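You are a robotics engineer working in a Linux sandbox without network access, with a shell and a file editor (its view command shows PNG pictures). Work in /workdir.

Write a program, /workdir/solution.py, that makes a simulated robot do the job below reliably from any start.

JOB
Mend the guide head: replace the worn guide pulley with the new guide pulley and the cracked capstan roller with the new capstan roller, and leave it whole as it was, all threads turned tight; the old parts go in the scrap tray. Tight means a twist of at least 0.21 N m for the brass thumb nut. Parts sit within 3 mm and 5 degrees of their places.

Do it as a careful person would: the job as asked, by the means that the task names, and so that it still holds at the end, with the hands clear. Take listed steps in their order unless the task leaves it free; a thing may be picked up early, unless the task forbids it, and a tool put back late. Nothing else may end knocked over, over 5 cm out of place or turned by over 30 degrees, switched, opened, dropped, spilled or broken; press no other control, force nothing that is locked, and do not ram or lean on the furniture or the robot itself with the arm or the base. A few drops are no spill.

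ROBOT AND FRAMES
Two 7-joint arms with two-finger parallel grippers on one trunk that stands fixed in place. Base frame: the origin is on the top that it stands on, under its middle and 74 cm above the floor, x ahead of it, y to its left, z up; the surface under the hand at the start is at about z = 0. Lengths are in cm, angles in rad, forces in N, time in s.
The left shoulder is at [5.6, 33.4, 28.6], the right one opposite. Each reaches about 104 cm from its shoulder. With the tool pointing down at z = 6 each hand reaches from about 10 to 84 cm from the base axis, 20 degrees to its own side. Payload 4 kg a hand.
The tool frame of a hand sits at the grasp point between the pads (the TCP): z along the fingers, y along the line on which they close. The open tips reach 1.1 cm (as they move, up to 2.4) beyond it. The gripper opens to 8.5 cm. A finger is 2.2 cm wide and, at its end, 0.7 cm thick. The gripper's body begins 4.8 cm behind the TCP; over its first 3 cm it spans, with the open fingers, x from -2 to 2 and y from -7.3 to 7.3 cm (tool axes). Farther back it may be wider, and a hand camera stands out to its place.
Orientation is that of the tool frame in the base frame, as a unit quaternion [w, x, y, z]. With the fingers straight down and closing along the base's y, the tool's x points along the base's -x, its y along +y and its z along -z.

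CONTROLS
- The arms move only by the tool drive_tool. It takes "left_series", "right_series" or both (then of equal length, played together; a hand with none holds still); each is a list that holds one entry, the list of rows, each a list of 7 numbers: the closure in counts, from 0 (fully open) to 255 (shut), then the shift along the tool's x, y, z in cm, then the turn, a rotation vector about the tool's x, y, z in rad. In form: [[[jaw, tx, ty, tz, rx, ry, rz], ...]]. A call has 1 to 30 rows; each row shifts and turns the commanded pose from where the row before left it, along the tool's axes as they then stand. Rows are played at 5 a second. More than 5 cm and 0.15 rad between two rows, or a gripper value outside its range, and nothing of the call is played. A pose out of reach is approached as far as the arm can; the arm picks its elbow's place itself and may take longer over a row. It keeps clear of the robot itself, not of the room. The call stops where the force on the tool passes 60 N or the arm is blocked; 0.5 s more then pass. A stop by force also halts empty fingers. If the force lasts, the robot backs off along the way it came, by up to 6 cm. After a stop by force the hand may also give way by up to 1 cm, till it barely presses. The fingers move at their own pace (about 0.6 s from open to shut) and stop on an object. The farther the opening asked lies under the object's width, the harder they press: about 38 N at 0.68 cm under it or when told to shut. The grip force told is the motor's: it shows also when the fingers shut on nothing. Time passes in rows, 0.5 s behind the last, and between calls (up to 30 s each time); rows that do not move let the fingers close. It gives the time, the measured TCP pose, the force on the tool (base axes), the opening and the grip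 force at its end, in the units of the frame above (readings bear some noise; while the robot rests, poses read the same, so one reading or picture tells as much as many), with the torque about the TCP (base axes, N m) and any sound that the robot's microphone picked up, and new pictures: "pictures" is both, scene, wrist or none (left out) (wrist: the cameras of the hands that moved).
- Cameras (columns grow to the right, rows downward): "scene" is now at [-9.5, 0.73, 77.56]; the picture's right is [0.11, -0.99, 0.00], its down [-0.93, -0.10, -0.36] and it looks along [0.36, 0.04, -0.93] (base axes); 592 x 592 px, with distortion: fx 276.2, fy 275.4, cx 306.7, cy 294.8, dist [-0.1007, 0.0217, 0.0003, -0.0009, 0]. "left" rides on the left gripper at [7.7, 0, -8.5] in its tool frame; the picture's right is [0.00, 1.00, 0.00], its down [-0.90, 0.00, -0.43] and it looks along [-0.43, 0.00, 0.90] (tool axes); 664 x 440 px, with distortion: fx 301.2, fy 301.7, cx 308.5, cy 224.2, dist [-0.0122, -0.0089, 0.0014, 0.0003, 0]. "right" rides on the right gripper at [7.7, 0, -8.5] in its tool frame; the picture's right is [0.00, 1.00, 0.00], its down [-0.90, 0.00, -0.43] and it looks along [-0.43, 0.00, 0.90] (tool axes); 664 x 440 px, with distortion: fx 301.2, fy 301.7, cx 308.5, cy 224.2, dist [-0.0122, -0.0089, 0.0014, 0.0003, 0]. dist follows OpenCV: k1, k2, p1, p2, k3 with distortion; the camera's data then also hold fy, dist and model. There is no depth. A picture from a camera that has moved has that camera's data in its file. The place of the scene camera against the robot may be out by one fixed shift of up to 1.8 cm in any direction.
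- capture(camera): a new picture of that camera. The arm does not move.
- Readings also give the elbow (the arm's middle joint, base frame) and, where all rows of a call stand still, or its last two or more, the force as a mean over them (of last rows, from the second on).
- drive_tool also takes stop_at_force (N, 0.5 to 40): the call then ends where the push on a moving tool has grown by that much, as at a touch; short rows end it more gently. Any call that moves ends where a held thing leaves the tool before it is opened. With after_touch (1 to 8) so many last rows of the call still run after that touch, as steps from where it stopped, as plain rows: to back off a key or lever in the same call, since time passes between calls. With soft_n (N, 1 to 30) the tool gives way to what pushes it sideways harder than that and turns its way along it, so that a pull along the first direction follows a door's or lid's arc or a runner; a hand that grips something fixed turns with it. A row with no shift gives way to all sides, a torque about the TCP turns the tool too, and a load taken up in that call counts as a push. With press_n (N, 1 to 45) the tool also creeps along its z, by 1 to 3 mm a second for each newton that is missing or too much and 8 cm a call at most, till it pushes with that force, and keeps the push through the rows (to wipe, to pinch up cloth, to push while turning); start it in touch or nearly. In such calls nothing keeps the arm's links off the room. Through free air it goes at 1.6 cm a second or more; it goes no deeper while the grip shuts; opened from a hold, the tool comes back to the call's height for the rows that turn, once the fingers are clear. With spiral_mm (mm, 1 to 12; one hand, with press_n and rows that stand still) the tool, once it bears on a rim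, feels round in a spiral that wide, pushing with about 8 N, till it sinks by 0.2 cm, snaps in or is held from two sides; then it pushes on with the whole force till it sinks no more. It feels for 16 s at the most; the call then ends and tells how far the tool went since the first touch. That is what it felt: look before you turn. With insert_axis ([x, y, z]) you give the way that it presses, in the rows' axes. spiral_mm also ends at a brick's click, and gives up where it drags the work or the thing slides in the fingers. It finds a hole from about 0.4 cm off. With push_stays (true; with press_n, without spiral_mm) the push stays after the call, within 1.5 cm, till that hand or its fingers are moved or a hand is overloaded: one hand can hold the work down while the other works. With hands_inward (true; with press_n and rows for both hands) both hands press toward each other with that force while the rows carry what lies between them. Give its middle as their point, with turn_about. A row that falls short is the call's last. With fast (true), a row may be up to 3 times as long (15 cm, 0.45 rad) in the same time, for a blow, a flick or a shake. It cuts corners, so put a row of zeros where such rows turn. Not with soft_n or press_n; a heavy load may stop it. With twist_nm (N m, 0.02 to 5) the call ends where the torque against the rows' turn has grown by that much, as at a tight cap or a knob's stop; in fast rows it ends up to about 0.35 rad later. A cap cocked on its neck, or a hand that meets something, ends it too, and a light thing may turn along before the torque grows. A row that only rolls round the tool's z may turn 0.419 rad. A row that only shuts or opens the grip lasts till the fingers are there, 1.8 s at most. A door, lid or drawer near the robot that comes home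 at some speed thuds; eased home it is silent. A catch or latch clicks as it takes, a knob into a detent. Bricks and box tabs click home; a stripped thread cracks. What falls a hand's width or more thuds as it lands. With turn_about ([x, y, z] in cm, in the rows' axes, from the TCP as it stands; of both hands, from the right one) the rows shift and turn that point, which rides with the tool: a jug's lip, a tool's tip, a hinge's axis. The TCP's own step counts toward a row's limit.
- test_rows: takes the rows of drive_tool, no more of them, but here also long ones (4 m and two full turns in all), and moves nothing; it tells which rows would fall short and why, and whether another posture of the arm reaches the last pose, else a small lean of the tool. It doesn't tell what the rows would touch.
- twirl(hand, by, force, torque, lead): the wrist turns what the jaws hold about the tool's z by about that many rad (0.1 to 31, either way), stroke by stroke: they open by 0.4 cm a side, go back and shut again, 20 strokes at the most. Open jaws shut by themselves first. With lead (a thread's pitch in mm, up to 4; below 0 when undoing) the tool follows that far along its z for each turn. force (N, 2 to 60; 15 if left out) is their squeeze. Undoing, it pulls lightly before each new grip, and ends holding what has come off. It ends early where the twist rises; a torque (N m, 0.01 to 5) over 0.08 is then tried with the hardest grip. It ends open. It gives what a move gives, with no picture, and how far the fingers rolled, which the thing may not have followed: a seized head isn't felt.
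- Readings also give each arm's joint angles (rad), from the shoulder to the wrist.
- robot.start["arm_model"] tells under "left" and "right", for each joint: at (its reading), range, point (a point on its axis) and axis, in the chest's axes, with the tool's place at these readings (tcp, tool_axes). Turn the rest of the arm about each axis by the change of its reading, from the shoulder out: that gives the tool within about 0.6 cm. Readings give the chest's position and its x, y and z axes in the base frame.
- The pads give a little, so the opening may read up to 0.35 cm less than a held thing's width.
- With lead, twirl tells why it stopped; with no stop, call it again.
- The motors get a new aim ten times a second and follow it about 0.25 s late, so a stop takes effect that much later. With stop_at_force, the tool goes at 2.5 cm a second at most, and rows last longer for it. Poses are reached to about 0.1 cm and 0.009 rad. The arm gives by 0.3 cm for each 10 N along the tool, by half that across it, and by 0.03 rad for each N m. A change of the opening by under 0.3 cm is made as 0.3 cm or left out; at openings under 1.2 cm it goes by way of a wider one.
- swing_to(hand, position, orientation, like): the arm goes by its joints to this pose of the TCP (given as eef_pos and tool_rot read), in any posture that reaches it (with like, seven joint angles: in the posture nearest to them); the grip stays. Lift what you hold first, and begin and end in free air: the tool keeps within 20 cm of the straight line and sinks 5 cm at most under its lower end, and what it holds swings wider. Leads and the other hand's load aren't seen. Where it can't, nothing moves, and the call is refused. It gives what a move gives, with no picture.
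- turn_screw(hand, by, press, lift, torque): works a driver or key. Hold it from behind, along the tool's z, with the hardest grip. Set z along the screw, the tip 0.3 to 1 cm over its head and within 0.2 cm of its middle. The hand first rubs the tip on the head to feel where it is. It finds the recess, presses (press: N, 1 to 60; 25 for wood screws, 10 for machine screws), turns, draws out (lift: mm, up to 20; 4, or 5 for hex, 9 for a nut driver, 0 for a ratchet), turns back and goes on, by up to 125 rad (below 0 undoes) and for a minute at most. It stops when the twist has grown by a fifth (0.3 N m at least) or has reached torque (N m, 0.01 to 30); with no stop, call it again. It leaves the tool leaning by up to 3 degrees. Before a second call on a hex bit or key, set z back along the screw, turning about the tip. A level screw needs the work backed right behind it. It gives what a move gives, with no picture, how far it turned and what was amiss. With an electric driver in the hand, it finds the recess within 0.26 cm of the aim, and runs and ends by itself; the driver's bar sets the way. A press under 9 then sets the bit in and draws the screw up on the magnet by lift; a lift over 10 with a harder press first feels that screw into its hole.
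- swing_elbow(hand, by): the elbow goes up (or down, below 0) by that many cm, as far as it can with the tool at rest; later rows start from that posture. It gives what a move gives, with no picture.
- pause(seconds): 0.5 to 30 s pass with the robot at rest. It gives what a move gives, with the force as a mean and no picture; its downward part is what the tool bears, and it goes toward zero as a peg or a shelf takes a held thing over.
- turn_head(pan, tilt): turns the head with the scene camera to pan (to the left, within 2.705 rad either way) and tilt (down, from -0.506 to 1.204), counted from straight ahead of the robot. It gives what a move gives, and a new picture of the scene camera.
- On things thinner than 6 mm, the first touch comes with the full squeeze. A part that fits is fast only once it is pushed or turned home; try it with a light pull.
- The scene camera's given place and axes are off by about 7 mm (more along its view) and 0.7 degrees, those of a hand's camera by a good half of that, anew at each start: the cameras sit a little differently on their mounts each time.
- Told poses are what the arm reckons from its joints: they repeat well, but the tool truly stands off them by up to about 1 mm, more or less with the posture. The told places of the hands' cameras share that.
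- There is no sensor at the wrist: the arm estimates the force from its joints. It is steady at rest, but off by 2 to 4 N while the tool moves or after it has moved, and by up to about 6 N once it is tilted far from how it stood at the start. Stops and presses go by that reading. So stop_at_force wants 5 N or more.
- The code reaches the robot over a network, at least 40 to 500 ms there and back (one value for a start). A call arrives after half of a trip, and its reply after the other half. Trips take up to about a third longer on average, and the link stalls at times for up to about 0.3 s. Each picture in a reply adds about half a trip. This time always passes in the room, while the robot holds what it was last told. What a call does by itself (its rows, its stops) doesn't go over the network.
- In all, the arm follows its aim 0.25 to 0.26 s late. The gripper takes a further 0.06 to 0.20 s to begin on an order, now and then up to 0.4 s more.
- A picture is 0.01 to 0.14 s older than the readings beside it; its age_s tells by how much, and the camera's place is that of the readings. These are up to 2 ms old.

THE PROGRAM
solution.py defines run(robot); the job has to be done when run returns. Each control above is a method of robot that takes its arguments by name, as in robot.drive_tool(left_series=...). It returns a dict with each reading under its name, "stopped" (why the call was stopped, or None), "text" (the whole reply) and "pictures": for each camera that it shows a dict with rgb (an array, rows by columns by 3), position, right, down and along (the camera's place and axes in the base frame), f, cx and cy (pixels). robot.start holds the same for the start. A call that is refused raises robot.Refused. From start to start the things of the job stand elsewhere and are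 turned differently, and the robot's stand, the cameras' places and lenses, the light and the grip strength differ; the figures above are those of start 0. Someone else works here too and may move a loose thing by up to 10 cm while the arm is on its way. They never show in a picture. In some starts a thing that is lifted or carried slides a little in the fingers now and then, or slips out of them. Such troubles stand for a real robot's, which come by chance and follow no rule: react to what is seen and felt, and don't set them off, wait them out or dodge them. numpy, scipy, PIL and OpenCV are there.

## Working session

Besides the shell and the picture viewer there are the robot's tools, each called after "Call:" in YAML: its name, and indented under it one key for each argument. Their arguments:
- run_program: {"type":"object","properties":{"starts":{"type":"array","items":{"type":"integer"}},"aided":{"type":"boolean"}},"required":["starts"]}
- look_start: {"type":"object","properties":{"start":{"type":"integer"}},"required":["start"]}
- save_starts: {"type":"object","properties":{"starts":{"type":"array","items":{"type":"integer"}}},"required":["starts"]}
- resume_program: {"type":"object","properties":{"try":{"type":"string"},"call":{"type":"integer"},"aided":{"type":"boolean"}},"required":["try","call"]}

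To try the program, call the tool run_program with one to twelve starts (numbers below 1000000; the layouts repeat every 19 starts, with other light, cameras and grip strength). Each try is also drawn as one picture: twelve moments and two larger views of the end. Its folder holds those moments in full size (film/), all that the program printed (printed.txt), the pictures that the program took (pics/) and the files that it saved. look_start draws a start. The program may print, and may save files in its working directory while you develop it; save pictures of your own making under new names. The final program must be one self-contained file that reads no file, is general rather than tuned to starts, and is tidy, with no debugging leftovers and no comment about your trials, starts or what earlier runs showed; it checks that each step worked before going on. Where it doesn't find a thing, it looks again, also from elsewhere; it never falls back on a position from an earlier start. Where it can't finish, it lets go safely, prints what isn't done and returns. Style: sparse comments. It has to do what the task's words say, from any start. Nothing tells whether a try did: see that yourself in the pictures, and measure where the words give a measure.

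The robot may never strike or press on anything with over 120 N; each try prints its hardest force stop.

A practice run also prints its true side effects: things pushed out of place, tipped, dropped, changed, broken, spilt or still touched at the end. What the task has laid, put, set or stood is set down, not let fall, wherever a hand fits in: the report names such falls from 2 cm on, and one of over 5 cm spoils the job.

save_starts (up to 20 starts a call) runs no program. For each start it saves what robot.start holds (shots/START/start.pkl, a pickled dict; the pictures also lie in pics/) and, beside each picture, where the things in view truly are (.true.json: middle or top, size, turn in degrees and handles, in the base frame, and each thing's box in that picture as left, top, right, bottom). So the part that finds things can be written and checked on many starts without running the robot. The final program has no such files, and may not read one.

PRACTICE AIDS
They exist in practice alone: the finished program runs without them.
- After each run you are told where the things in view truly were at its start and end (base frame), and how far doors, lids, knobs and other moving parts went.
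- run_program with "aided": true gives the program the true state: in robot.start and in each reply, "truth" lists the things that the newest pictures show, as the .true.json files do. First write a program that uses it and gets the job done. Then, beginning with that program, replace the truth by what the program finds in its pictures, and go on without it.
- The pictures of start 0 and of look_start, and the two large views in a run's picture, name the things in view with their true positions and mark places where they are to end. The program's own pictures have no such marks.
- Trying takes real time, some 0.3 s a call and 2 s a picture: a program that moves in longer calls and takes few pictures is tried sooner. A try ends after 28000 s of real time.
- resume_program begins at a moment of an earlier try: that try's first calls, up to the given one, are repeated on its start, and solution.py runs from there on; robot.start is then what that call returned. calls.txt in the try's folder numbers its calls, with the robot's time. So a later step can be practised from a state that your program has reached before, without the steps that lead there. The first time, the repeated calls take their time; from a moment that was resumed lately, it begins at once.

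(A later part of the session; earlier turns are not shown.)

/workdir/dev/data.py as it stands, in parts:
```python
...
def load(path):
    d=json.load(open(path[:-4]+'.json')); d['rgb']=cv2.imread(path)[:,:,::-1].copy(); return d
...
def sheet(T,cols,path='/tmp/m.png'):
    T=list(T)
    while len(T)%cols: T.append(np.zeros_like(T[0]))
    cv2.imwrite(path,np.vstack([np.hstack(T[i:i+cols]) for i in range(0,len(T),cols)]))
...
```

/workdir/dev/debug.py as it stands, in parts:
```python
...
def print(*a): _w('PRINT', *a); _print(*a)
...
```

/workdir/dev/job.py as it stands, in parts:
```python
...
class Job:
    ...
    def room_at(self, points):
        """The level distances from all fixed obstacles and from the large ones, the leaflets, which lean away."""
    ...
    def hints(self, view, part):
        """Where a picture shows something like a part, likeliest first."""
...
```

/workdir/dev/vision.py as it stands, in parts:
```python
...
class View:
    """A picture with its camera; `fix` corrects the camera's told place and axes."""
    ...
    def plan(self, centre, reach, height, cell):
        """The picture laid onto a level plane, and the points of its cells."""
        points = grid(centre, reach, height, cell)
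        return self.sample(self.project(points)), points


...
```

```bash
cd /workdir; cat dev/debug.py dev/stress.py dev/build.py dev/data.py dev/L; cat /tmp/ex.py
```

```text
# ---- development hooks
import pickle as _pk, traceback as _tb, time as _time, copy as _copy, os as _os
np.set_printoptions(precision=2, suppress=True, linewidth=220)
_F = open('log.txt', 'w'); _REC = []; _STATES = {}
RESUME = None
_TRUE = {'new guide pulley': 'guide pulley', 'sound guide pulley': 'guide pulley', 'new capstan roller': 'capstan roller'}
def _w(*a):
    _F.write(' '.join(f'{x:.2f}' if isinstance(x, (float, np.floating)) else str(x) for x in a) + '\n'); _F.flush()
class _Robot:
    def __init__(s, r): s.r = r; s.start = r.start; s.Refused = r.Refused; s.n = 0; s.t = 0; s.truth = r.start.get('truth') or []; s.pics = []
    def __getattr__(s, name):
        def call(**kw):
            s.n += 1
            out = getattr(s.r, name)(**kw)
            s.t = out.get('t', s.t); s.truth = out.get('truth') or s.truth
            for cam, p in (out.get('pictures') or {}).items(): s.pics.append((s.n, cam))
            q = out.get('right_joint angles')
            if name == 'swing_to' or q and q[5] < 0.1: _w('   !', s.n, name, q, out.get('right_eef_pos'))
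            extra = [l for l in out['text'].split('\n') if l and not l.startswith(('t:', 'left_', 'right_', 'chest', 'head', 'left joints', 'right joints'))]
            if name == 'drive_tool' and extra and not (len(extra) == 1 and 'changed by as much' in extra[0]): _w('   #', s.n, s.t, ' | '.join(extra)[:260])
            return out
        return call
_PK = ('mounted', 'seat', 'pos', 'axes', 'fallen'); _HK = ('fix', 'hold', 'span', 'jaw', 'aim', 'aim_rot', 'pos', 'rot', 'width', 'force', 'moment', 'wrist', 'shoulder', 'sense', 'joints')
class _Job(Job):
    done = -1
    def log(s, *a):
        if a[0] == 'STEP': s.done += 1
        if a[0] in ('STEP', 'RECOVER'): s.save()
        _w(f'[{s.robot.n} {s.robot.t:.0f}s]', *a)
    def save(s):
        _STATES[s.robot.n] = _copy.deepcopy(dict(done=s.done, parts=[{k: v for k, v in vars(p).items() if k != 'shape'} for p in s.parts], hands=[{k: getattr(h, k) for k in _HK} for h in s.hands],
            held=[s.parts.index(h.held) if h.held else None for h in s.hands], hand=s.hands.index(s.hand), worker=s.hands.index(s.worker),
            job={k: v for k, v in vars(s).items() if k in ('plate', 'tray', 'scene_fix', 'clutter')}))
        _pk.dump((_STATES, s.table), open('states.pkl', 'wb'))
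    def restore(s, folder, n):
        states, s.table = _pk.load(open(f'/workdir/runs/{folder}/states.pkl', 'rb')); st = states[n]
        s.table = (s.table[0], s.table[1], list(s.table[2]))
        if (s.table[2][1][:20] == 0).any():
            m = s.table[2][1] == 0; m[:110] = False; s.table[2][1] = ndimage.distance_transform_edt(~m) * 0.5
        for p, d in zip(s.parts, st['parts']): vars(p).update(d)
        for h, d, held in zip(s.hands, st['hands'], st['held']): vars(h).update(d); h.held = None if held is None else s.parts[held]
        s.hand, s.worker = s.hands[st['hand']], s.hands[st['worker']]; vars(s).update(st['job']); s.robot.n = n; s.first = st['done']; s.done = s.first - 1
    first = 0
    def steps(s): return Job.steps(s)[s.first:]
    def true(s, part, origin, axes=np.eye(3)):
        c = [t for t in s.robot.truth if t['name'] == _TRUE.get(part.name, part.name) and 'centre' in t]
        if not c: return ''
        mid = middle_of(part.shape, origin, axes)
        t = min(c, key=lambda t: np.linalg.norm(np.array(t['centre']) - mid))
        return f"err {mid - t['centre']} tilt {t['tilt']} yaw {t['yaw']}"
    def rec(s, what, part, **kw):
        h = s.hand
        _REC.append(_copy.deepcopy(dict(what=what, name=part and part.name, n=s.robot.n, pic=len(s.robot.pics), side=h.side, pos=h.pos, rot=h.rot, fix=h.fix, width=h.width, hold=h.hold, plate=s.plate, tray=s.tray, truth=s.robot.truth, **kw)))
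        _pk.dump(_REC, open('rec.pkl', 'wb'))
    def spot(s, view, part, centre, reach):
        ok = Job.spot(s, view, part, centre, reach)
        s.log('spot', part.name, ok, 'from z', s.hand.pos[2], *([part.pos, 'q', _Q[-1], s.true(part, part.pos)] if ok else [centre])); s.rec('spot', part, centre=centre, reach=reach, ok=ok, found=part.pos, axes=part.axes); return ok
    def study(s, part, point, reach):
        k = len(_Q); t = _time.time(); taken = [middle_of(o.shape, *s.pose_of(o)) for o in s.others(part)]; ok = Job.study(s, part, point, reach)
        s.log('study', part.name, point, reach, ok, 'q', max(_Q[k:], default=0), *([middle_of(part.shape, part.pos, part.axes), part.axes[:, 2], 'fallen', part.fallen, s.true(part, part.pos, part.axes)] if ok else [s.true(part, point)]))
        s.rec('study', part, centre=point, reach=reach, ok=ok, found=part.pos, axes=part.axes, taken=taken); return ok
    def inspect(s):
        before = s.hand.hold; ok = Job.inspect(s); h = s.hand; o, a = h.hold
        s.log('inspect', ok, o, 'was', before[0], 'tilt', a[:2, 2] / DEG, 'q', _Q[-1], 'w', h.width, s.true(h.held, h.pos + h.rot @ o, h.rot @ a)); s.rec('inspect', h.held, before=before); return ok
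    def measure_plate(s, part):
        b = s.plate.copy(); Job.measure_plate(s, part); s.log('plate', s.plate[:2], s.plate[2] / DEG, 'seat moved', (s.seat_of(part) - placed(b, part.seat))[:2])
    def survey(s):
        Job.survey(s); s.log('survey', s.plate, s.tray, s.worker.fix[:3], s.worker.fix[3:] / DEG, 'worn', s.seat_of(s.worn), s.pulley.pos, s.capstan.pos)
    def choose_grip(s, part):
        r = Job.choose_grip(s, part); s.log('grip', r.hand.side, 'turn', r.turn / DEG, 'lean', r.lean / DEG, 'along', r.along, 'open', r.opening, 'room', r.room, 'cost', r.cost); return r
    def set_down(s, spot, yaw, lean):
        s.log('set_down', spot, yaw / DEG, 'lean', lean / DEG, s.clutter); Job.set_down(s, spot, yaw, lean)
    def check_seated(s, part):
        ok = Job.check_seated(s, part); s.log('check', part.name, ok, 'q', _Q[-1], s.true(part, s.seat_of(part))); s.rec('check', part); return ok
    def recover(s):
        s.log('RECOVER'); Job.recover(s)
_Q = [0]
_fit = fit_outline
def fit_outline(*a, **k):
    r = _fit(*a, **k); _Q.append(r[2]); return r
_print = print
def print(*a): _w('PRINT', *a); _print(*a)
def _make(robot):
    if RESUME: robot.start.setdefault('arm_model', _pk.load(open('/workdir/shots/0/start.pkl', 'rb'))['arm_model'])
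    job = _Job(_Robot(robot))
    if RESUME: job.restore(*RESUME)
    return job
def run(robot):
    job = _make(robot)
    if RESUME: Job.recover(job)
    job.run()
def run(robot):
    job = _make(robot); Job.recover(job)
    rng = np.random.default_rng(SEED)
    for k, name in enumerate(WHICH):
        part = job.nuts[int(name[3])] if name.startswith('nut') else getattr(job, name)
        try:
            def get(part):
                job.take(part)
                if not job.can_work(): job.put_aside(); job.take(part)
            job.persist(get, part, tries=5)
        except Trouble:
            print('FAILED', name); job.recover(); continue
        hand = job.hand
        try:
            for _ in range(20):
                spot = np.append(job.plate[:2] + rng.uniform(-1, 1, 2) * SPREAD + CENTRE, 10 + 2 * (name == 'bar'))
                lean = rng.uniform(*LEAN) * DEG * (0.3 if name == 'bar' else 1); yaw = job.plate[2] + rng.uniform(-0.7, 0.7)
                if hand.reaches(hand.route(spot, yaw, lean)): break
            hand.travel(spot, yaw, lean)
            if name == 'bar': hand.shift(hand.aim, hand.aim_rot @ turned([rng.uniform(-0.6, 0.6), 0, 0]))
            hand.held = None; hand.set_jaws(jaw_for(part.shape.width + 2.5))
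            part.pos, part.fallen = np.append(hand.pos[:2], 0), True
            hand.shift(hand.aim, tool_axes(hand.attitude()[0])); job.robot.pause(seconds=3)
        except Trouble as t:
            print('TEST', t); job.withdraw()
        job.log('RECOVER', 'DROPPED', k, name, hand.pos, lean / DEG)
        try: job.persist(get, part, tries=4); job.log('GOT', k)
        except Trouble: print('FAILED', name); job.recover(); continue
        if WHICH[k + 1:k + 2] != [name]: job.persist(job.put_aside)
    job.withdraw()
import re,sys
names=['motion','vision','hand','job']
body=[]
for n in names:
    lines=[l for l in open(f'/workdir/dev/{n}.py').read().split('\n') if not re.match(r'(import|from) ',l)]
    body.append('\n'.join(lines).strip())
head='''import contextlib
import itertools
from collections import namedtuple

import cv2
import numpy as np
from scipy import ndimage
from scipy.optimize import least_squares
from scipy.spatial.transform import Rotation as Rot

'''
text=head+'\n\n\n'.join(body)+'\n'
if 'debug' in sys.argv: text+='\n\n'+open('/workdir/dev/debug.py').read()
for extra in sys.argv[1:]:
    if extra.endswith('.py'): text+='\n\n'+open(extra).read()
open('/workdir/solution.py','w').write(text)
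compile(text,'solution.py','exec')
import sys; sys.path.insert(0,'/workdir/dev')
import pickle,glob,json,cv2,numpy as np
np.set_printoptions(precision=3, suppress=True, linewidth=200)
def load(path):
    d=json.load(open(path[:-4]+'.json')); d['rgb']=cv2.imread(path)[:,:,::-1].copy(); return d
def run15(s):
    d=f'/workdir/runs/015_start{s}'
    log=pickle.load(open(d+'/log.pkl','rb'))
    files=sorted(f for f in glob.glob(d+'/pics/*.png') if '/000_' not in f)
    return [(e,f) for e,f in zip(log,files)]
S15=[20,23,25,28,33,37,32,26]
def thing(T,name): return [t for t in T if t['name']==name and 'centre' in t]
def overlay(v,o,A,outline,tone,half=45,scale=4,centre=None,reach=3):
    import vision
    _,local,across,edges,strong=vision.trace_edges(v,o,A,outline,tone,reach)
    px=v.project(o+local@A.T); c=np.round(px.mean(0) if centre is None else centre).astype(int)
    M=np.array([[scale,0,-(c[0]-half)*scale],[0,scale,-(c[1]-half)*scale]],float)
    im=cv2.warpAffine(np.clip(v.rgb*170,0,255).astype(np.uint8),M,(2*half*scale,2*half*scale),flags=cv2.INTER_CUBIC)[:,:,::-1].copy()
    for p,e,s in zip(px,edges,strong):
        cv2.circle(im,tuple(np.round(M@[*p,1]).astype(int)),1,(0,255,0),-1)
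        if s: cv2.circle(im,tuple(np.round(M@[*e,1]).astype(int)),1,(255,0,255),-1)
    return im
def sheet(T,cols,path='/tmp/m.png'):
    T=list(T)
    while len(T)%cols: T.append(np.zeros_like(T[0]))
    cv2.imwrite(path,np.vstack([np.hstack(T[i:i+cols]) for i in range(0,len(T),cols)]))
def recs(run):
    """records with the files of the pictures taken up to each"""
    R=pickle.load(open(f'/workdir/runs/{run}/rec.pkl','rb'))
    files=sorted((f for f in glob.glob(f'/workdir/runs/{run}/pics/*.png') if '/000_' not in f),key=lambda f:int(f.split('/')[-1].split('_')[0]))
    for r in R: r['files']=files[max(0,r['pic']-3):r['pic']]; r['file']=files[r['pic']-1]; r['run']=run
    return R
#!/bin/sh
grep -v -E "undo|spin|tray \[|spot .* True from z [0-9]\.|plate \[|pull " /workdir/runs/$1/log.txt | sed 's/brass thumb nut/nut/; s/  */ /g' | cut -c1-${2:-170}
RESUME=('025_start48', 143); SEED=6; WHICH=['pulley']*5+['capstan']*3+['bar']*3; SPREAD=np.array([7,10]); CENTRE=np.array([0,2]); LEAN=(-35,50)
```

```bash
cd /workdir; python3 dev/build.py debug /tmp/ex.py dev/stress.py
```

```text
(no output)
```

Call:
resume_program:
  try: "025_start48"
  call: 143
  aided: true

```text
start 48: the program ran to its end; ended at 3998 s after 1756 calls; force stops 36, the hardest at 191 N; side effects: pj collar was pushed out of place; pj leaflet was pushed out of place; pj knob was pushed out of place; picture: runs/030_start48/film.png
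truly, at the start (base frame, cm): guide pulley middle [25.5, 20.8, 2.3], turned -90.0 degrees; capstan roller middle [33.6, -7.5, 1.1], turned 23.0 degrees; guide pulley middle [15.6, 14.1, 1.1], turned 120.0 degrees; bridge bar middle [25.5, 15.0, 4.1], turned -90.0 degrees; brass thumb nut middle [25.5, 25.0, 5.3], turned -90.0 degrees; brass thumb nut middle [25.5, 5.0, 5.3], turned -90.0 degrees; worn guide pulley middle [25.5, 9.2, 2.3], turned -90.0 degrees; cracked capstan roller middle [25.5, 15.0, 2.3], turned -90.0 degrees; scrap tray top [26.0, 39.0, 0.4], turned -90.0 degrees; leaflet middle [53.4, 14.8, 13.3], turned -101.0 degrees; guide head plate middle [25.5, 15.0, 2.7], turned -90.0 degrees; clamp knob middle [29.0, 61.5, 1.0], turned 0.0 degrees; scrap tray middle [26.0, 39.0, 1.8], turned -90.0 degrees; brass collar middle [29.0, 70.5, 0.6], turned 0.0 degrees; leaflet middle [51.9, 85.0, 13.3], turned -90.0 degrees; unpolished connector middle [19.0, 66.7, 3.6], turned -90.0 degrees
truly, at the end (base frame, cm): guide pulley middle [25.3, 20.6, 2.3], turned -91.0 degrees; capstan roller middle [49.2, 12.7, 2.6], turned 16.0 degrees; guide pulley middle [13.1, 35.3, 1.1], turned 56.0 degrees; bridge bar middle [34.7, -10.7, 0.5], turned -89.0 degrees; brass thumb nut middle [36.1, 22.5, 0.8], turned 80.0 degrees; brass thumb nut middle [22.4, -6.0, 0.8], turned -13.0 degrees; worn guide pulley middle [25.4, 9.0, 2.3], turned -77.0 degrees; cracked capstan roller middle [25.4, 14.8, 2.3], turned -84.0 degrees; scrap tray top [23.6, 36.0, 0.4], turned -95.0 degrees; unpolished connector middle [19.0, 63.5, 3.6], turned -90.0 degrees; unpolished connector middle [19.0, 60.3, 3.6], turned -90.0 degrees; unpolished connector middle [19.0, 57.1, 3.6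], turned -90.0 degrees; clamp knob middle [17.6, 52.1, 1.0], turned -170.0 degrees
 two sides
looking for the new guide pulley: it cannot be seen from two sides
get new guide pulley: it was not found
FAILED pulley
looking for the new guide pulley: it cannot be seen from two sides
looking for the new guide pulley: the arm fell short
looking for the new guide pulley: it cannot be seen from two sides
looking for the new guide pulley: it cannot be seen from two sides
looking for the new guide pulley: it cannot be seen from two sides
looking for the new guide pulley: it cannot be seen from two sides
looking for the new guide pulley: it cannot be seen from two sides
looking for the new guide pulley: it cannot be seen from two sides
get new guide pulley: it was not found
looking for the new guide pulley: it cannot be seen from two sides
looking for the new guide pulley: the arm fell short
looking for the new guide pulley: it cannot be seen from two sides
looking for the new guide pulley: it cannot be seen from two sides
looking for the new guide pulley: it cannot be seen from two sides
looking for the new guide pulley: the arm fell short
get new guide pulley: it was not found
looking for the new guide pulley: it cannot be seen from two sides
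looking for the new guide pulley: the arm fell short
looking for the new guide pulley: it cannot be seen from two sides
looking for the new guide pulley: it cannot be seen from two sides
looking for the new guide pulley: it cannot be seen from two sides
get new guide pulley: it was not found
looking for the new guide pulley: it cannot be seen from two sides
looking for the new guide pulley: the arm fell short
looking for the new guide pulley: it cannot be seen from two sides
looking for the new guide pulley: it cannot be seen from two sides
looking for the new guide pulley: the arm fell short
looking for the new guide pulley: it cannot be seen from two sides
get new guide pulley: it was not found
looking for the new guide pulley: it cannot be seen from two sides
looking for the new guide pulley: the arm fell short
looking for the new guide pulley: it cannot be seen from two sides
looking for the new guide pulley: it cannot be seen from two sides
looking for the new guide pulley: it cannot be seen from two sides
get new guide pulley: it was not found
FAILED pulley
looking for the new capstan roller: it cannot be seen from two sides
get new capstan roller: it was not found
get new capstan roller: it was not found
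get new capstan roller: it was not found
get new capstan roller: it was not found
FAILED capstan
```

```bash
cd /workdir; dev/L 030_start48 200 | head -120
```

```text
[146 361s] spot new guide pulley True from z 20.07 [15.5 14.09 0. ] q 1.00 err [-0.1 -0.01 0. ] tilt 0 yaw 120.0
[147 361s] grip right turn -60.00 lean 0.00 along 0 open 6.72 room 2.36 cost 0.15
[160 381s] RECOVER DROPPED 0 pulley [25.89 13.65 9.93] -3.63
[171 400s] study new guide pulley [32.85 16.65 0. ] 3 False q 0.30 err [-4.15 6.35 0. ] tilt 180 yaw -58.0
[180 418s] study new guide pulley [25.87 13.66 0. ] 6 False q 0.48 err [ 0.47 -6.94 -1.2 ] tilt 0 yaw -90.0
[189 445s] study new guide pulley [36.9 10.31 0. ] 3 True q 0.89 [36.96 10.3 1.1 ] [ 0. -0. 1.] fallen False err [-0.04 0. 0. ] tilt 180 yaw -58.0
[190 445s] grip right turn 60.00 lean 0.00 along 0 open 6.72 room 2.97 cost 0.12
[198 457s] GOT 0
[203 467s] RECOVER DROPPED 1 pulley [32.09 19.5 9.98] 22.32
[214 484s] study new guide pulley [33.22 19.76 0. ] 3 True q 0.90 [33.3 19.82 1.1 ] [ 0. -0. 1.] fallen False err [-0.1 0.02 -0. ] tilt 180 yaw -130.0
[215 484s] spot nut True from z 12.50 [36.01 22.42 0. ] q 0.62 err [ 0.01 0.02 -0.05] tilt 0 yaw 81.0
[216 484s] grip right turn -75.00 lean 0.00 along 0 open 6.72 room 1.34 cost 0.38
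[224 501s] GOT 1
[229 512s] RECOVER DROPPED 2 pulley [27.81 9.34 10.03] -30.60
[240 528s] study new guide pulley [32.64 9.78 0. ] 3 False q 0.27 err [-6.46 2.48 0. ] tilt 0 yaw -124.0
[249 546s] study new guide pulley [27.87 9.24 0. ] 6 False q 0.47 err [-11.23 1.94 0. ] tilt 0 yaw -124.0
[258 571s] study new guide pulley [38.92 7.35 0. ] 3 True q 0.96 [39.06 7.33 1.1 ] [ 0. -0. 1.] fallen False err [-0.04 0.03 0. ] tilt 0 yaw -124.0
[259 571s] grip right turn 75.00 lean 0.00 along 0 open 6.72 room 0.90 cost 0.67
[264 583s] spot new guide pulley False from z 5.42 [39.02 7.32 0. ]
PRINT get new guide pulley: it is not where it was seen
[264 583s] RECOVER
[268 587s] spot new guide pulley True from z 20.11 [33.78 14.46 0. ] q 0.00 err [-0.12 -0.04 0. ] tilt 0 yaw -121.0
[269 587s] spot nut False from z 20.11 [36.01 22.42 0. ]
[270 587s] grip right turn -90.00 lean 0.00 along 0 open 6.72 room 2.21 cost 0.24
[278 603s] GOT 2
[283 614s] RECOVER DROPPED 3 pulley [18.47 26.43 9.95] 35.30
 # 284 616.20 right hand out of reach, approached as far as the arm can: row 8 (row 8: the arm would meet the other arm; short by 1.8 cm and 0.0 rad)
 # 285 621.50 right hand out of reach, approached as far as the arm can: row 6 (row 6: joint 4, 6 at its end (1 is at the shoulder); short by 1.8 cm and 0.035 rad)
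PRINT looking for the new guide pulley: the arm fell short
 ! 289 swing_to [0.768, 0.33, -0.023, 1.223, 0.009, 1.588, 0.218] [37.85, -1.21, 37.97]
 # 304 663.40 left hand out of reach, approached as far as the arm can: row 11 (row 11: the arm would meet the robot's body; short by 1.0 cm and 0.0 rad)
PRINT looking for the new guide pulley: the arm fell short
 ! 308 swing_to [-0.387, 0.279, 0.688, 1.347, -0.175, 1.58, 0.922] [32.86, -65.07, 38.03]
 # 310 680.70 stops so far: 1, the hardest at 60 N | stopped in row 15 (left hand): the force on the tool passed its limit at 60 N (the readings are from after the stop); the commanded pose is now the
PRINT looking for the new guide pulley: the arm was stopped: stopped in row 15 (left hand): the force on the tool passed its limit at 60 N (the readings are from after the stop); the commanded pose is
 # 311 685.60 stops so far: 1, the hardest at 60 N
PRINT looking for the new guide pulley: it cannot be seen from two sides
 # 313 689.90 stops so far: 1, the hardest at 60 N
 # 314 696.60 stops so far: 1, the hardest at 60 N
 # 315 698.90 stops so far: 1, the hardest at 60 N
 # 318 702.80 stops so far: 1, the hardest at 60 N
 # 321 710.20 stops so far: 1, the hardest at 60 N
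 # 324 714.30 stops so far: 1, the hardest at 60 N
[325 714s] study new guide pulley [6.79 8.3 0. ] 3 False q 0.26 err [-18.61 -12.3 -1.2 ] tilt 0 yaw -90.0
 # 326 723.70 stops so far: 1, the hardest at 60 N
 # 327 727.80 stops so far: 1, the hardest at 60 N
 # 328 731.30 stops so far: 1, the hardest at 60 N
 # 331 737.20 stops so far: 1, the hardest at 60 N
 # 334 741.90 stops so far: 1, the hardest at 60 N
 # 337 746.60 stops so far: 1, the hardest at 60 N
 # 339 747.70 stops so far: 1, the hardest at 60 N
 # 340 749.20 stops so far: 1, the hardest at 60 N
 # 341 751.90 stops so far: 1, the hardest at 60 N
 ! 342 swing_to [-0.412, 0.272, 0.654, 1.351, -0.168, 1.571, -0.88] [32.84, -65.15, 37.97]
 # 343 760.60 stops so far: 1, the hardest at 60 N
 # 345 761.80 stops so far: 1, the hardest at 60 N
 # 346 763.20 stops so far: 1, the hardest at 60 N
 # 347 765.70 stops so far: 1, the hardest at 60 N
 ! 348 swing_to [-0.412, 0.272, 0.654, 1.351, -0.168, 1.571, -0.878] [32.84, -65.16, 37.97]
 # 349 770.80 stops so far: 2, the hardest at 74 N | stopped in row 15 (left hand): the force on the tool passed its limit at 74 N (the readings are from after the stop); the commanded pose is now the
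 # 351 774.00 stops so far: 3, the hardest at 89 N | stopped in row 12 (left hand): the force on the tool passed its limit at 89 N (the readings are from after the stop); the commanded pose is now the
 # 353 778.30 stops so far: 4, the hardest at 89 N | stopped in row 17 (left hand): the force on the tool passed its limit at 87 N (the readings are from after the stop); the commanded pose is now the
 # 355 780.80 stops so far: 5, the hardest at 89 N | stopped in row 9 (left hand): the force on the tool passed its limit at 87 N (the readings are from after the stop); the commanded pose is now the 
 # 357 785.60 stops so far: 6, the hardest at 89 N | stopped in row 20 (left hand): the force on the tool passed its limit at 84 N (the readings are from after the stop); the commanded pose is now the
 # 359 787.80 stops so far: 7, the hardest at 89 N | stopped in row 7 (left hand): the force on the tool passed its limit at 75 N (the readings are from after the stop); the commanded pose is now the 
 # 361 791.30 stops so far: 8, the hardest at 89 N | stopped in row 14 (left hand): the force on the tool passed its limit at 86 N (the readings are from after the stop); the commanded pose is now the
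 # 363 794.20 stops so far: 9, the hardest at 89 N | stopped in row 10 (left hand): the force on the tool passed its limit at 81 N (the readings are from after the stop); the commanded pose is now the
 # 365 797.50 stops so far: 10, the hardest at 89 N | stopped in row 12 (left hand): the force on the tool passed its limit at 82 N (the readings are from after the stop); the commanded pose is now th
[365 798s] study new guide pulley [49.16 62.26 0. ] 3 False q 0.28 err [34.86 26.86 0. ] tilt 180 yaw 62.0
 # 366 802.10 stops so far: 10, the hardest at 89 N
PRINT looking for the new guide pulley: the arm fell short
 # 367 803.00 stops so far: 10, the hardest at 89 N
 # 368 804.60 stops so far: 10, the hardest at 89 N
 # 369 806.10 stops so far: 10, the hardest at 89 N
 ! 370 swing_to [-0.412, 0.272, 0.654, 1.353, -0.168, 1.571, -0.88] [32.84, -65.15, 37.97]
 # 371 813.80 stops so far: 10, the hardest at 89 N
 # 372 821.20 stops so far: 10, the hardest at 89 N
 # 373 823.90 stops so far: 10, the hardest at 89 N
 # 375 831.00 stops so far: 10, the hardest at 89 N
 # 376 833.60 stops so far: 10, the hardest at 89 N
 # 378 838.40 stops so far: 10, the hardest at 89 N
 # 381 843.20 stops so far: 10, the hardest at 89 N
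 # 384 846.10 stops so far: 11, the hardest at 94 N | stopped in row 9 (left hand): the force on the tool passed its limit at 94 N (the readings are from after the stop); the commanded pose is now the
 # 386 850.20 stops so far: 11, the hardest at 94 N
[387 850s] study new guide pulley [29.15 58.53 0. ] 3 False q 0.29 err [14.85 23.13 0. ] tilt 180 yaw 62.0
 # 388 857.30 stops so far: 11, the hardest at 94 N
 # 389 864.80 stops so far: 11, the hardest at 94 N
 # 390 868.70 stops so far: 11, the hardest at 94 N
 # 393 874.00 stops so far: 11, the hardest at 94 N
 # 396 878.70 stops so far: 11, the hardest at 94 N
 # 399 883.50 stops so far: 11, the hardest at 94 N
[400 884s] study new guide pulley [ 66.15 -31.21 0. ] 3 False q 0.17 err [ 40.75 -51.81 -1.2 ] tilt 0 yaw -90.0
 # 402 888.30 stops so far: 11, the hardest at 94 N
 # 405 893.10 stops so far: 11, the hardest at 94 N
 # 408 897.60 stops so far: 11, the hardest at 94 N
[409 898s] study new guide pulley [ 50.43 -37.17 0. ] 3 False q 0.17 err [ 25.03 -57.77 -1.2 ] tilt 0 yaw -90.0
 # 410 906.10 stops so far: 11, the hardest at 94 N
PRINT looking for the new guide pulley: it cannot be seen from two sides
PRINT get new guide pulley: it was not found
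[411 906s] RECOVER
 # 412 907.40 stops so far: 11, the hardest at 94 N
 # 413 914.10 stops so far: 11, the hardest at 94 N
 # 414 915.60 stops so far: 11, the hardest at 94 N
 # 415 920.90 stops so far: 11, the hardest at 94 N
PRINT looking for the new guide pulley: it cannot be seen from two sides
 # 417 926.80 stops so far: 11, the hardest at 94 N
 # 419 938.10 left hand out of reach, approached as far as the arm can: row 26 (row 26: joint 1, 6 at its end (1 is at the shoulder); short by 1.8 cm and 0.017 rad) | stops so far: 11, the hardest at 
 # 420 939.10 left hand out of reach, approached as far as the arm can: row 1 (row 1: joint 1, 6 at its end (1 is at the shoulder); short by 3.0 cm and 0.07 rad) | stops so far: 11, the hardest at 94 
PRINT looking for the new guide pulley: the arm fell short
 # 421 940.00 stops so far: 11, the hardest at 94 N
 # 422 940.90 left hand out of reach, approached as far as the arm can: row 1 (row 1: joint 1, 6 at its end (1 is at the shoulder); short by 2.4 cm and 0.0 rad) | stops so far: 11, the hardest at 94 N
 # 423 941.80 stops so far: 11, the hardest at 94 N
 ! 425 swing_to [-0.513, 0.267, 0.504, 1.339, -0.131, 1.571, 0.3] [33.13, -65.15, 37.95]
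 # 426 957.80 stops so far: 11, the hardest at 94 N
 # 429 960.90 stops so far: 11, the hardest at 94 N
 # 432 965.80 stops so far: 11, the hardest at 94 N
 # 435 968.40 stops so far: 12, the hardest at 94 N | stopped in row 7 (left hand): the force on the tool passed its limit at 60 N (the readings are from after the stop); the commanded pose is now the
 # 437 972.50 stops so far: 12, the hardest at 94 N
[438 972s] study new guide pulley [25.44 58.02 0. ] 3 False q 0.31 err [11.14 22.62 0. ] tilt 180 yaw 62.0
 # 440 976.20 stops so far: 12, the hardest at 94 N
```

View /workdir/runs/030_start48/film.png

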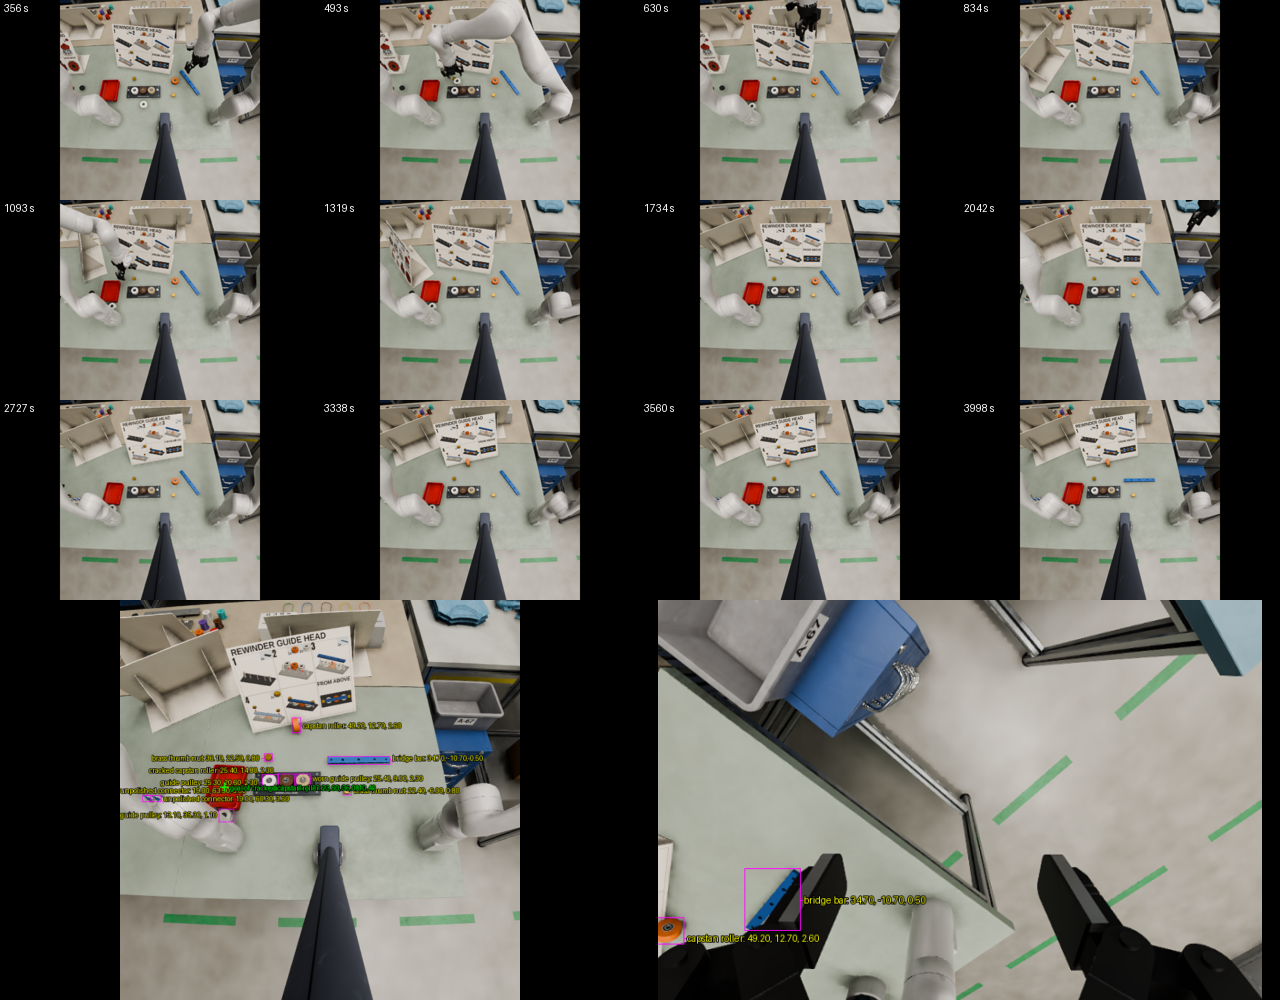

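```bash
cd /workdir; sed -n '284,312p;340,356p' runs/030_start48/calls.txt | cut -c1-260; grep -n "191 N" runs/030_start48/log.txt | head -3 | cut -c1-300; ls runs/030_start48/pics | sed -n '1,400p' | awk -F_ '$1>0' | tr '\n' ' ' | cut -c1-1500
```

```text
284 616.2 s drive_tool
285 621.5 s drive_tool
286 622.4 s drive_tool
287 624.4 s drive_tool
288 625.7 s drive_tool
289 630.0 s swing_to
290 636.0 s drive_tool
291 637.3 s turn_head
292 638.5 s drive_tool
293 645.4 s drive_tool
294 646.3 s drive_tool
295 646.5 s capture
296 648.9 s drive_tool
297 649.1 s capture
298 653.6 s drive_tool
299 653.8 s capture
300 656.8 s drive_tool
301 657.0 s capture
302 660.0 s drive_tool
303 660.2 s capture
304 663.4 s drive_tool
305 664.3 s drive_tool
306 665.8 s drive_tool
307 667.7 s drive_tool
308 670.1 s swing_to
309 676.9 s drive_tool
310 680.7 s drive_tool
311 685.6 s drive_tool
312 685.8 s capture
340 749.2 s drive_tool
341 751.9 s drive_tool
342 756.5 s swing_to
343 760.6 s drive_tool
344 760.8 s test_rows
345 761.8 s drive_tool
346 763.2 s drive_tool
347 765.7 s drive_tool
348 767.2 s swing_to
349 770.8 s drive_tool
350 771.0 s test_rows
351 774.0 s drive_tool
352 774.2 s test_rows
353 778.3 s drive_tool
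354 778.5 s test_rows
355 780.8 s drive_tool
356 781.0 s test_rows
307:   # 753 1560.00 stops so far: 32, the hardest at 191 N | stopped in row 11 (left hand): the force on the tool passed its limit at 191 N (the readings are from after the stop); the commanded pose is now the measured one
308:PRINT looking for the new guide pulley: the arm was stopped: stopped in row 11 (left hand): the force on the tool passed its limit at 191 N (the readings are from after the stop); the commanded pose is now the measured one
309:   # 754 1561.70 stops so far: 33, the hardest at 191 N | stopped in row 4 (left hand): the force on the tool passed its limit at 67 N (the readings are from after the stop); the commanded pose is now the measured one
1000_left.json 1000_left.png 1003_left.json 1003_left.png 1006_left.json 1006_left.png 1009_left.json 1009_left.png 1012_left.json 1012_left.png 1015_left.json 1015_left.png 1018_left.json 1018_left.png 1020_left.json 1020_left.png 1023_left.json 1023_left.png 1026_left.json 1026_left.png 1029_left.json 1029_left.png 1033_right.json 1033_right.png 1036_right.json 1036_right.png 1039_right.json 1039_right.png 1042_right.json 1042_right.png 1047_left.json 1047_left.png 1049_left.json 1049_left.png 1053_right.json 1053_right.png 1056_right.json 1056_right.png 1059_right.json 1059_right.png 1062_right.json 1062_right.png 1068_right.json 1068_right.png 1071_right.json 1071_right.png 1074_right.json 1074_right.png 1081_right.json 1081_right.png 1084_right.json 1084_right.png 1088_right.json 1088_right.png 1091_right.json 1091_right.png 1095_left.json 1095_left.png 1097_scene.json 1097_scene.png 1105_left.json 1105_left.png 1108_left.json 1108_left.png 1111_left.json 1111_left.png 1114_left.json 1114_left.png 1117_left.json 1117_left.png 1120_left.json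 1120_left.png 1123_left.json 1123_left.png 1126_left.json 1126_left.png 1129_left.json 1129_left.png 1132_left.json 1132_left.png 1135_right.json 1135_right.png 1138_right.json 1138_right.png 1141_right.json 1141_right.png 1144_right.json 1144_right.png 1147_right.json 1147_right.png 1150_right.json 1150_right.png 1153_right.json 1153_right.png 1156_right.json 1156_right.png 1160_left.json 1160_left.png 1162_left.json 1162_left.png 11
```

```bash
cd /workdir; cat > /tmp/a.py <<'E'
from data import *
import os
d='/workdir/runs/030_start48/pics/'
T=[]
for f in ['291_scene','295_left','303_left','312_left']:
    im=cv2.imread(d+f+'.png'); j=json.load(open(d+f+'.json')); print(f,j['position'],j['along'])
    T.append(cv2.resize(im,(600,int(600*im.shape[0]/im.shape[1]))))
T=[np.pad(t,((0,600-t.shape[0]),(0,0),(0,0))) for t in T]
sheet(T,2)
E
dev/py /tmp/a.py; sed -n '296,308p' runs/030_start48/log.txt | cut -c1-250
```

```text
   # 742 1524.60 stops so far: 31, the hardest at 100 N
   # 743 1529.90 stops so far: 31, the hardest at 100 N
PRINT looking for the new guide pulley: it cannot be seen from two sides
   # 745 1536.30 stops so far: 31, the hardest at 100 N
   # 747 1545.70 left hand out of reach, approached as far as the arm can: row 26 (row 26: joint 1, 6 at its end (1 is at the shoulder); short by 3.3 cm and 0.052 rad) | stops so far: 31, the hardest at 100 N
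   # 748 1546.80 left hand out of reach, approached as far as the arm can: row 1 (row 1: joint 1, 6 at its end (1 is at the shoulder); short by 2.5 cm and 0.052 rad) | stops so far: 31, the hardest at 100 N
PRINT looking for the new guide pulley: the arm fell short
   # 749 1548.50 stops so far: 31, the hardest at 100 N
   # 750 1549.40 left hand out of reach, approached as far as the arm can: row 1 (row 1: joint 1, 6 at its end (1 is at the shoulder); short by 2.3 cm and 0.0 rad) | stops so far: 31, the hardest at 100 N
   # 751 1550.30 stops so far: 31, the hardest at 100 N
   ! 752 swing_to [-0.59, 0.258, 0.398, 1.34, -0.098, 1.567, 0.33] [32.79, -65.17, 37.9]
   # 753 1560.00 stops so far: 32, the hardest at 191 N | stopped in row 11 (left hand): the force on the tool passed its limit at 191 N (the readings are from after the stop); the commanded pose is now the measured one
PRINT looking for the new guide pulley: the arm was stopped: stopped in row 11 (left hand): the force on the tool passed its limit at 191 N (the readings are from after the stop); the commanded pose is now the measured one[ WARN:0@0.009] global loadsave.cpp:275 findDecoder imread_('/workdir/runs/030_start48/pics/291_scene.png'): can't open/read file: check file path/integrity
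Traceback (most recent call last):
  File "/tmp/a.py", line 6, in <module>
    im=cv2.imread(d+f+'.png'); j=json.load(open(d+f+'.json')); print(f,j['position'],j['along'])
                                           ~~~~^^^^^^^^^^^^^
FileNotFoundError: [Errno 2] No such file or directory: '/workdir/runs/030_start48/pics/291_scene.json'
```

View /tmp/m.png

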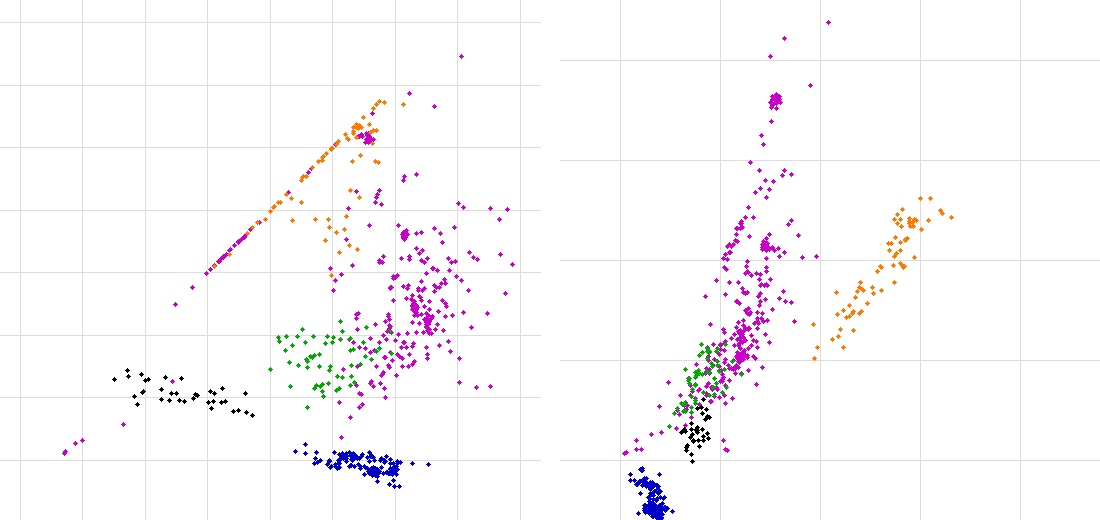

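```bash
cd /workdir; ls runs/030_start48/pics | grep png | sort -n | sed -n '1,75p' | tr '\n' ' '
```

```text
178_right.png 181_right.png 184_right.png 186_right.png 188_right.png 198_right.png 201_right.png 205_right.png 208_right.png 211_right.png 214_right.png 218_right.png 221_right.png 224_right.png 228_right.png 231_right.png 233_right.png 235_right.png 245_right.png 248_right.png 251_right.png 254_right.png 255_right.png 259_right.png 261_right.png 263_right.png 272_right.png 275_right.png 279_right.png 282_right.png 285_right.png 288_right.png 291_right.png 295_right.png 298_right.png 301_right.png 305_right.png 307_right.png 311_right.png 312_right.png 316_right.png 318_right.png 320_right.png 336_scene.png 340_left.png 342_left.png 344_left.png 346_left.png 348_left.png 358_left.png 362_right.png 365_right.png 368_right.png 372_right.png 376_left.png 379_left.png 382_left.png 423_right.png 429_left.png 432_left.png 437_left.png 441_right.png 444_right.png 448_right.png 451_right.png 454_right.png 457_right.png 460_right.png 462_right.png 467_left.png 470_scene.png 479_left.png 482_left.png 485_left.png 490_left.png 
```

```bash
cd /workdir; cat > /tmp/a.py <<'E'
from data import *
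d='/workdir/runs/030_start48/pics/'
T=[]
for f in ['336_scene','340_left','348_left','358_left']:
    im=cv2.imread(d+f+'.png'); j=json.load(open(d+f+'.json')); print(f,j['position'],j['along'])
    T.append(cv2.resize(im,(600,int(600*im.shape[0]/im.shape[1]))))
T=[np.pad(t,((0,600-t.shape[0]),(0,0),(0,0))) for t in T]
sheet(T,2)
E
dev/py /tmp/a.py
```

```text
336_scene [-9.46, -0.01, 77.56] [0.3627, -0.0004, -0.9319]
340_left [27.25, 21.66, 22.51] [-0.0491, -0.4313, -0.9008]
348_left [22.86, 8.67, 30.49] [0.4222, 0.0806, -0.9029]
358_left [44.42, 44.25, 28.48] [-0.4111, -0.1215, -0.9034]
```

View /tmp/m.png

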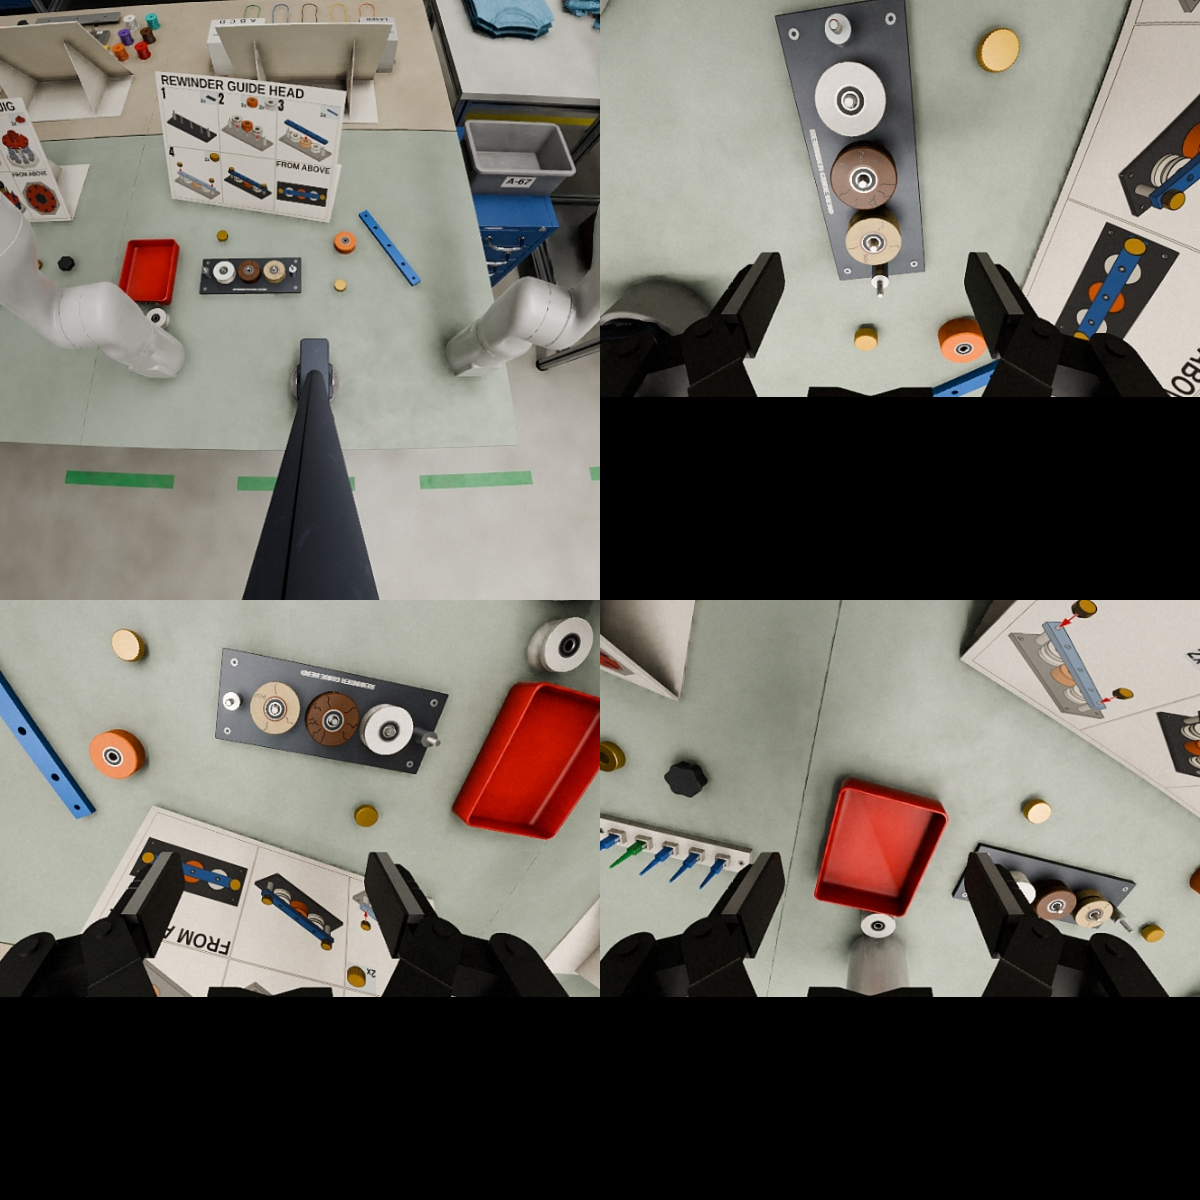

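```bash
cd /workdir; cat > dev/fake.py <<'E'
from data import *
from job import *
class Fake:
    Refused=RuntimeError
    start=pickle.load(open('/workdir/shots/0/start.pkl','rb'))
def restored(run,n=None):
    s=Job(Fake())
    states,s.table=pickle.load(open(f'/workdir/runs/{run}/states.pkl','rb'))
    n=max(k for k in states if n is None or k<=n); st=states[n]
    for p,d in zip(s.parts,st['parts']): vars(p).update(d)
    for h,d,held in zip(s.hands,st['hands'],st['held']): vars(h).update(d); h.held=None if held is None else s.parts[held]
    s.hand,s.worker=s.hands[st['hand']],s.hands[st['worker']]; vars(s).update(st['job'])
    return s
E
cat > /tmp/a.py <<'E'
from fake import *
s=restored('030_start48',283)
v=View(load('/workdir/runs/030_start48/pics/336_scene.png'),s.scene_fix)
H=s.hints(v,s.pulley); print(H,[s.room_at(h) for h in H])
corner,cell,maps=s.table
im,pts=v.plan(s.plate,55,0,0.5)
a=np.clip(im*170,0,255).astype(np.uint8)[:,:,::-1].copy()
b=a.copy(); b[maps[0]==0]=b[maps[0]==0]//2+np.uint8([100,0,0]); b[maps[1]==0]=b[maps[1]==0]//2+np.uint8([0,0,120])
for h in H: cv2.circle(b,tuple(np.round((h[:2]-corner)/cell).astype(int)[::-1].tolist()),5,(0,255,0),1)
cv2.imwrite('/tmp/m.png',cv2.resize(np.hstack([a[::-1,::-1],b[::-1,::-1]]),None,fx=2.5,fy=2.5))
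E
dev/py /tmp/a.py
```

```text
[array([ 4.825, 32.76 ,  0.   ]), array([57.073, 64.426,  0.   ]), array([14.443, 35.468,  0.   ]), array([14.782, 64.921,  0.   ])] [(np.float64(2.23606797749979), np.float64(41.100486615124154)), (np.float64(0.0), np.float64(14.0)), (np.float64(1.0), np.float64(32.42298567374695)), (np.float64(5.315072906367325), np.float64(43.278170016764804))]
```

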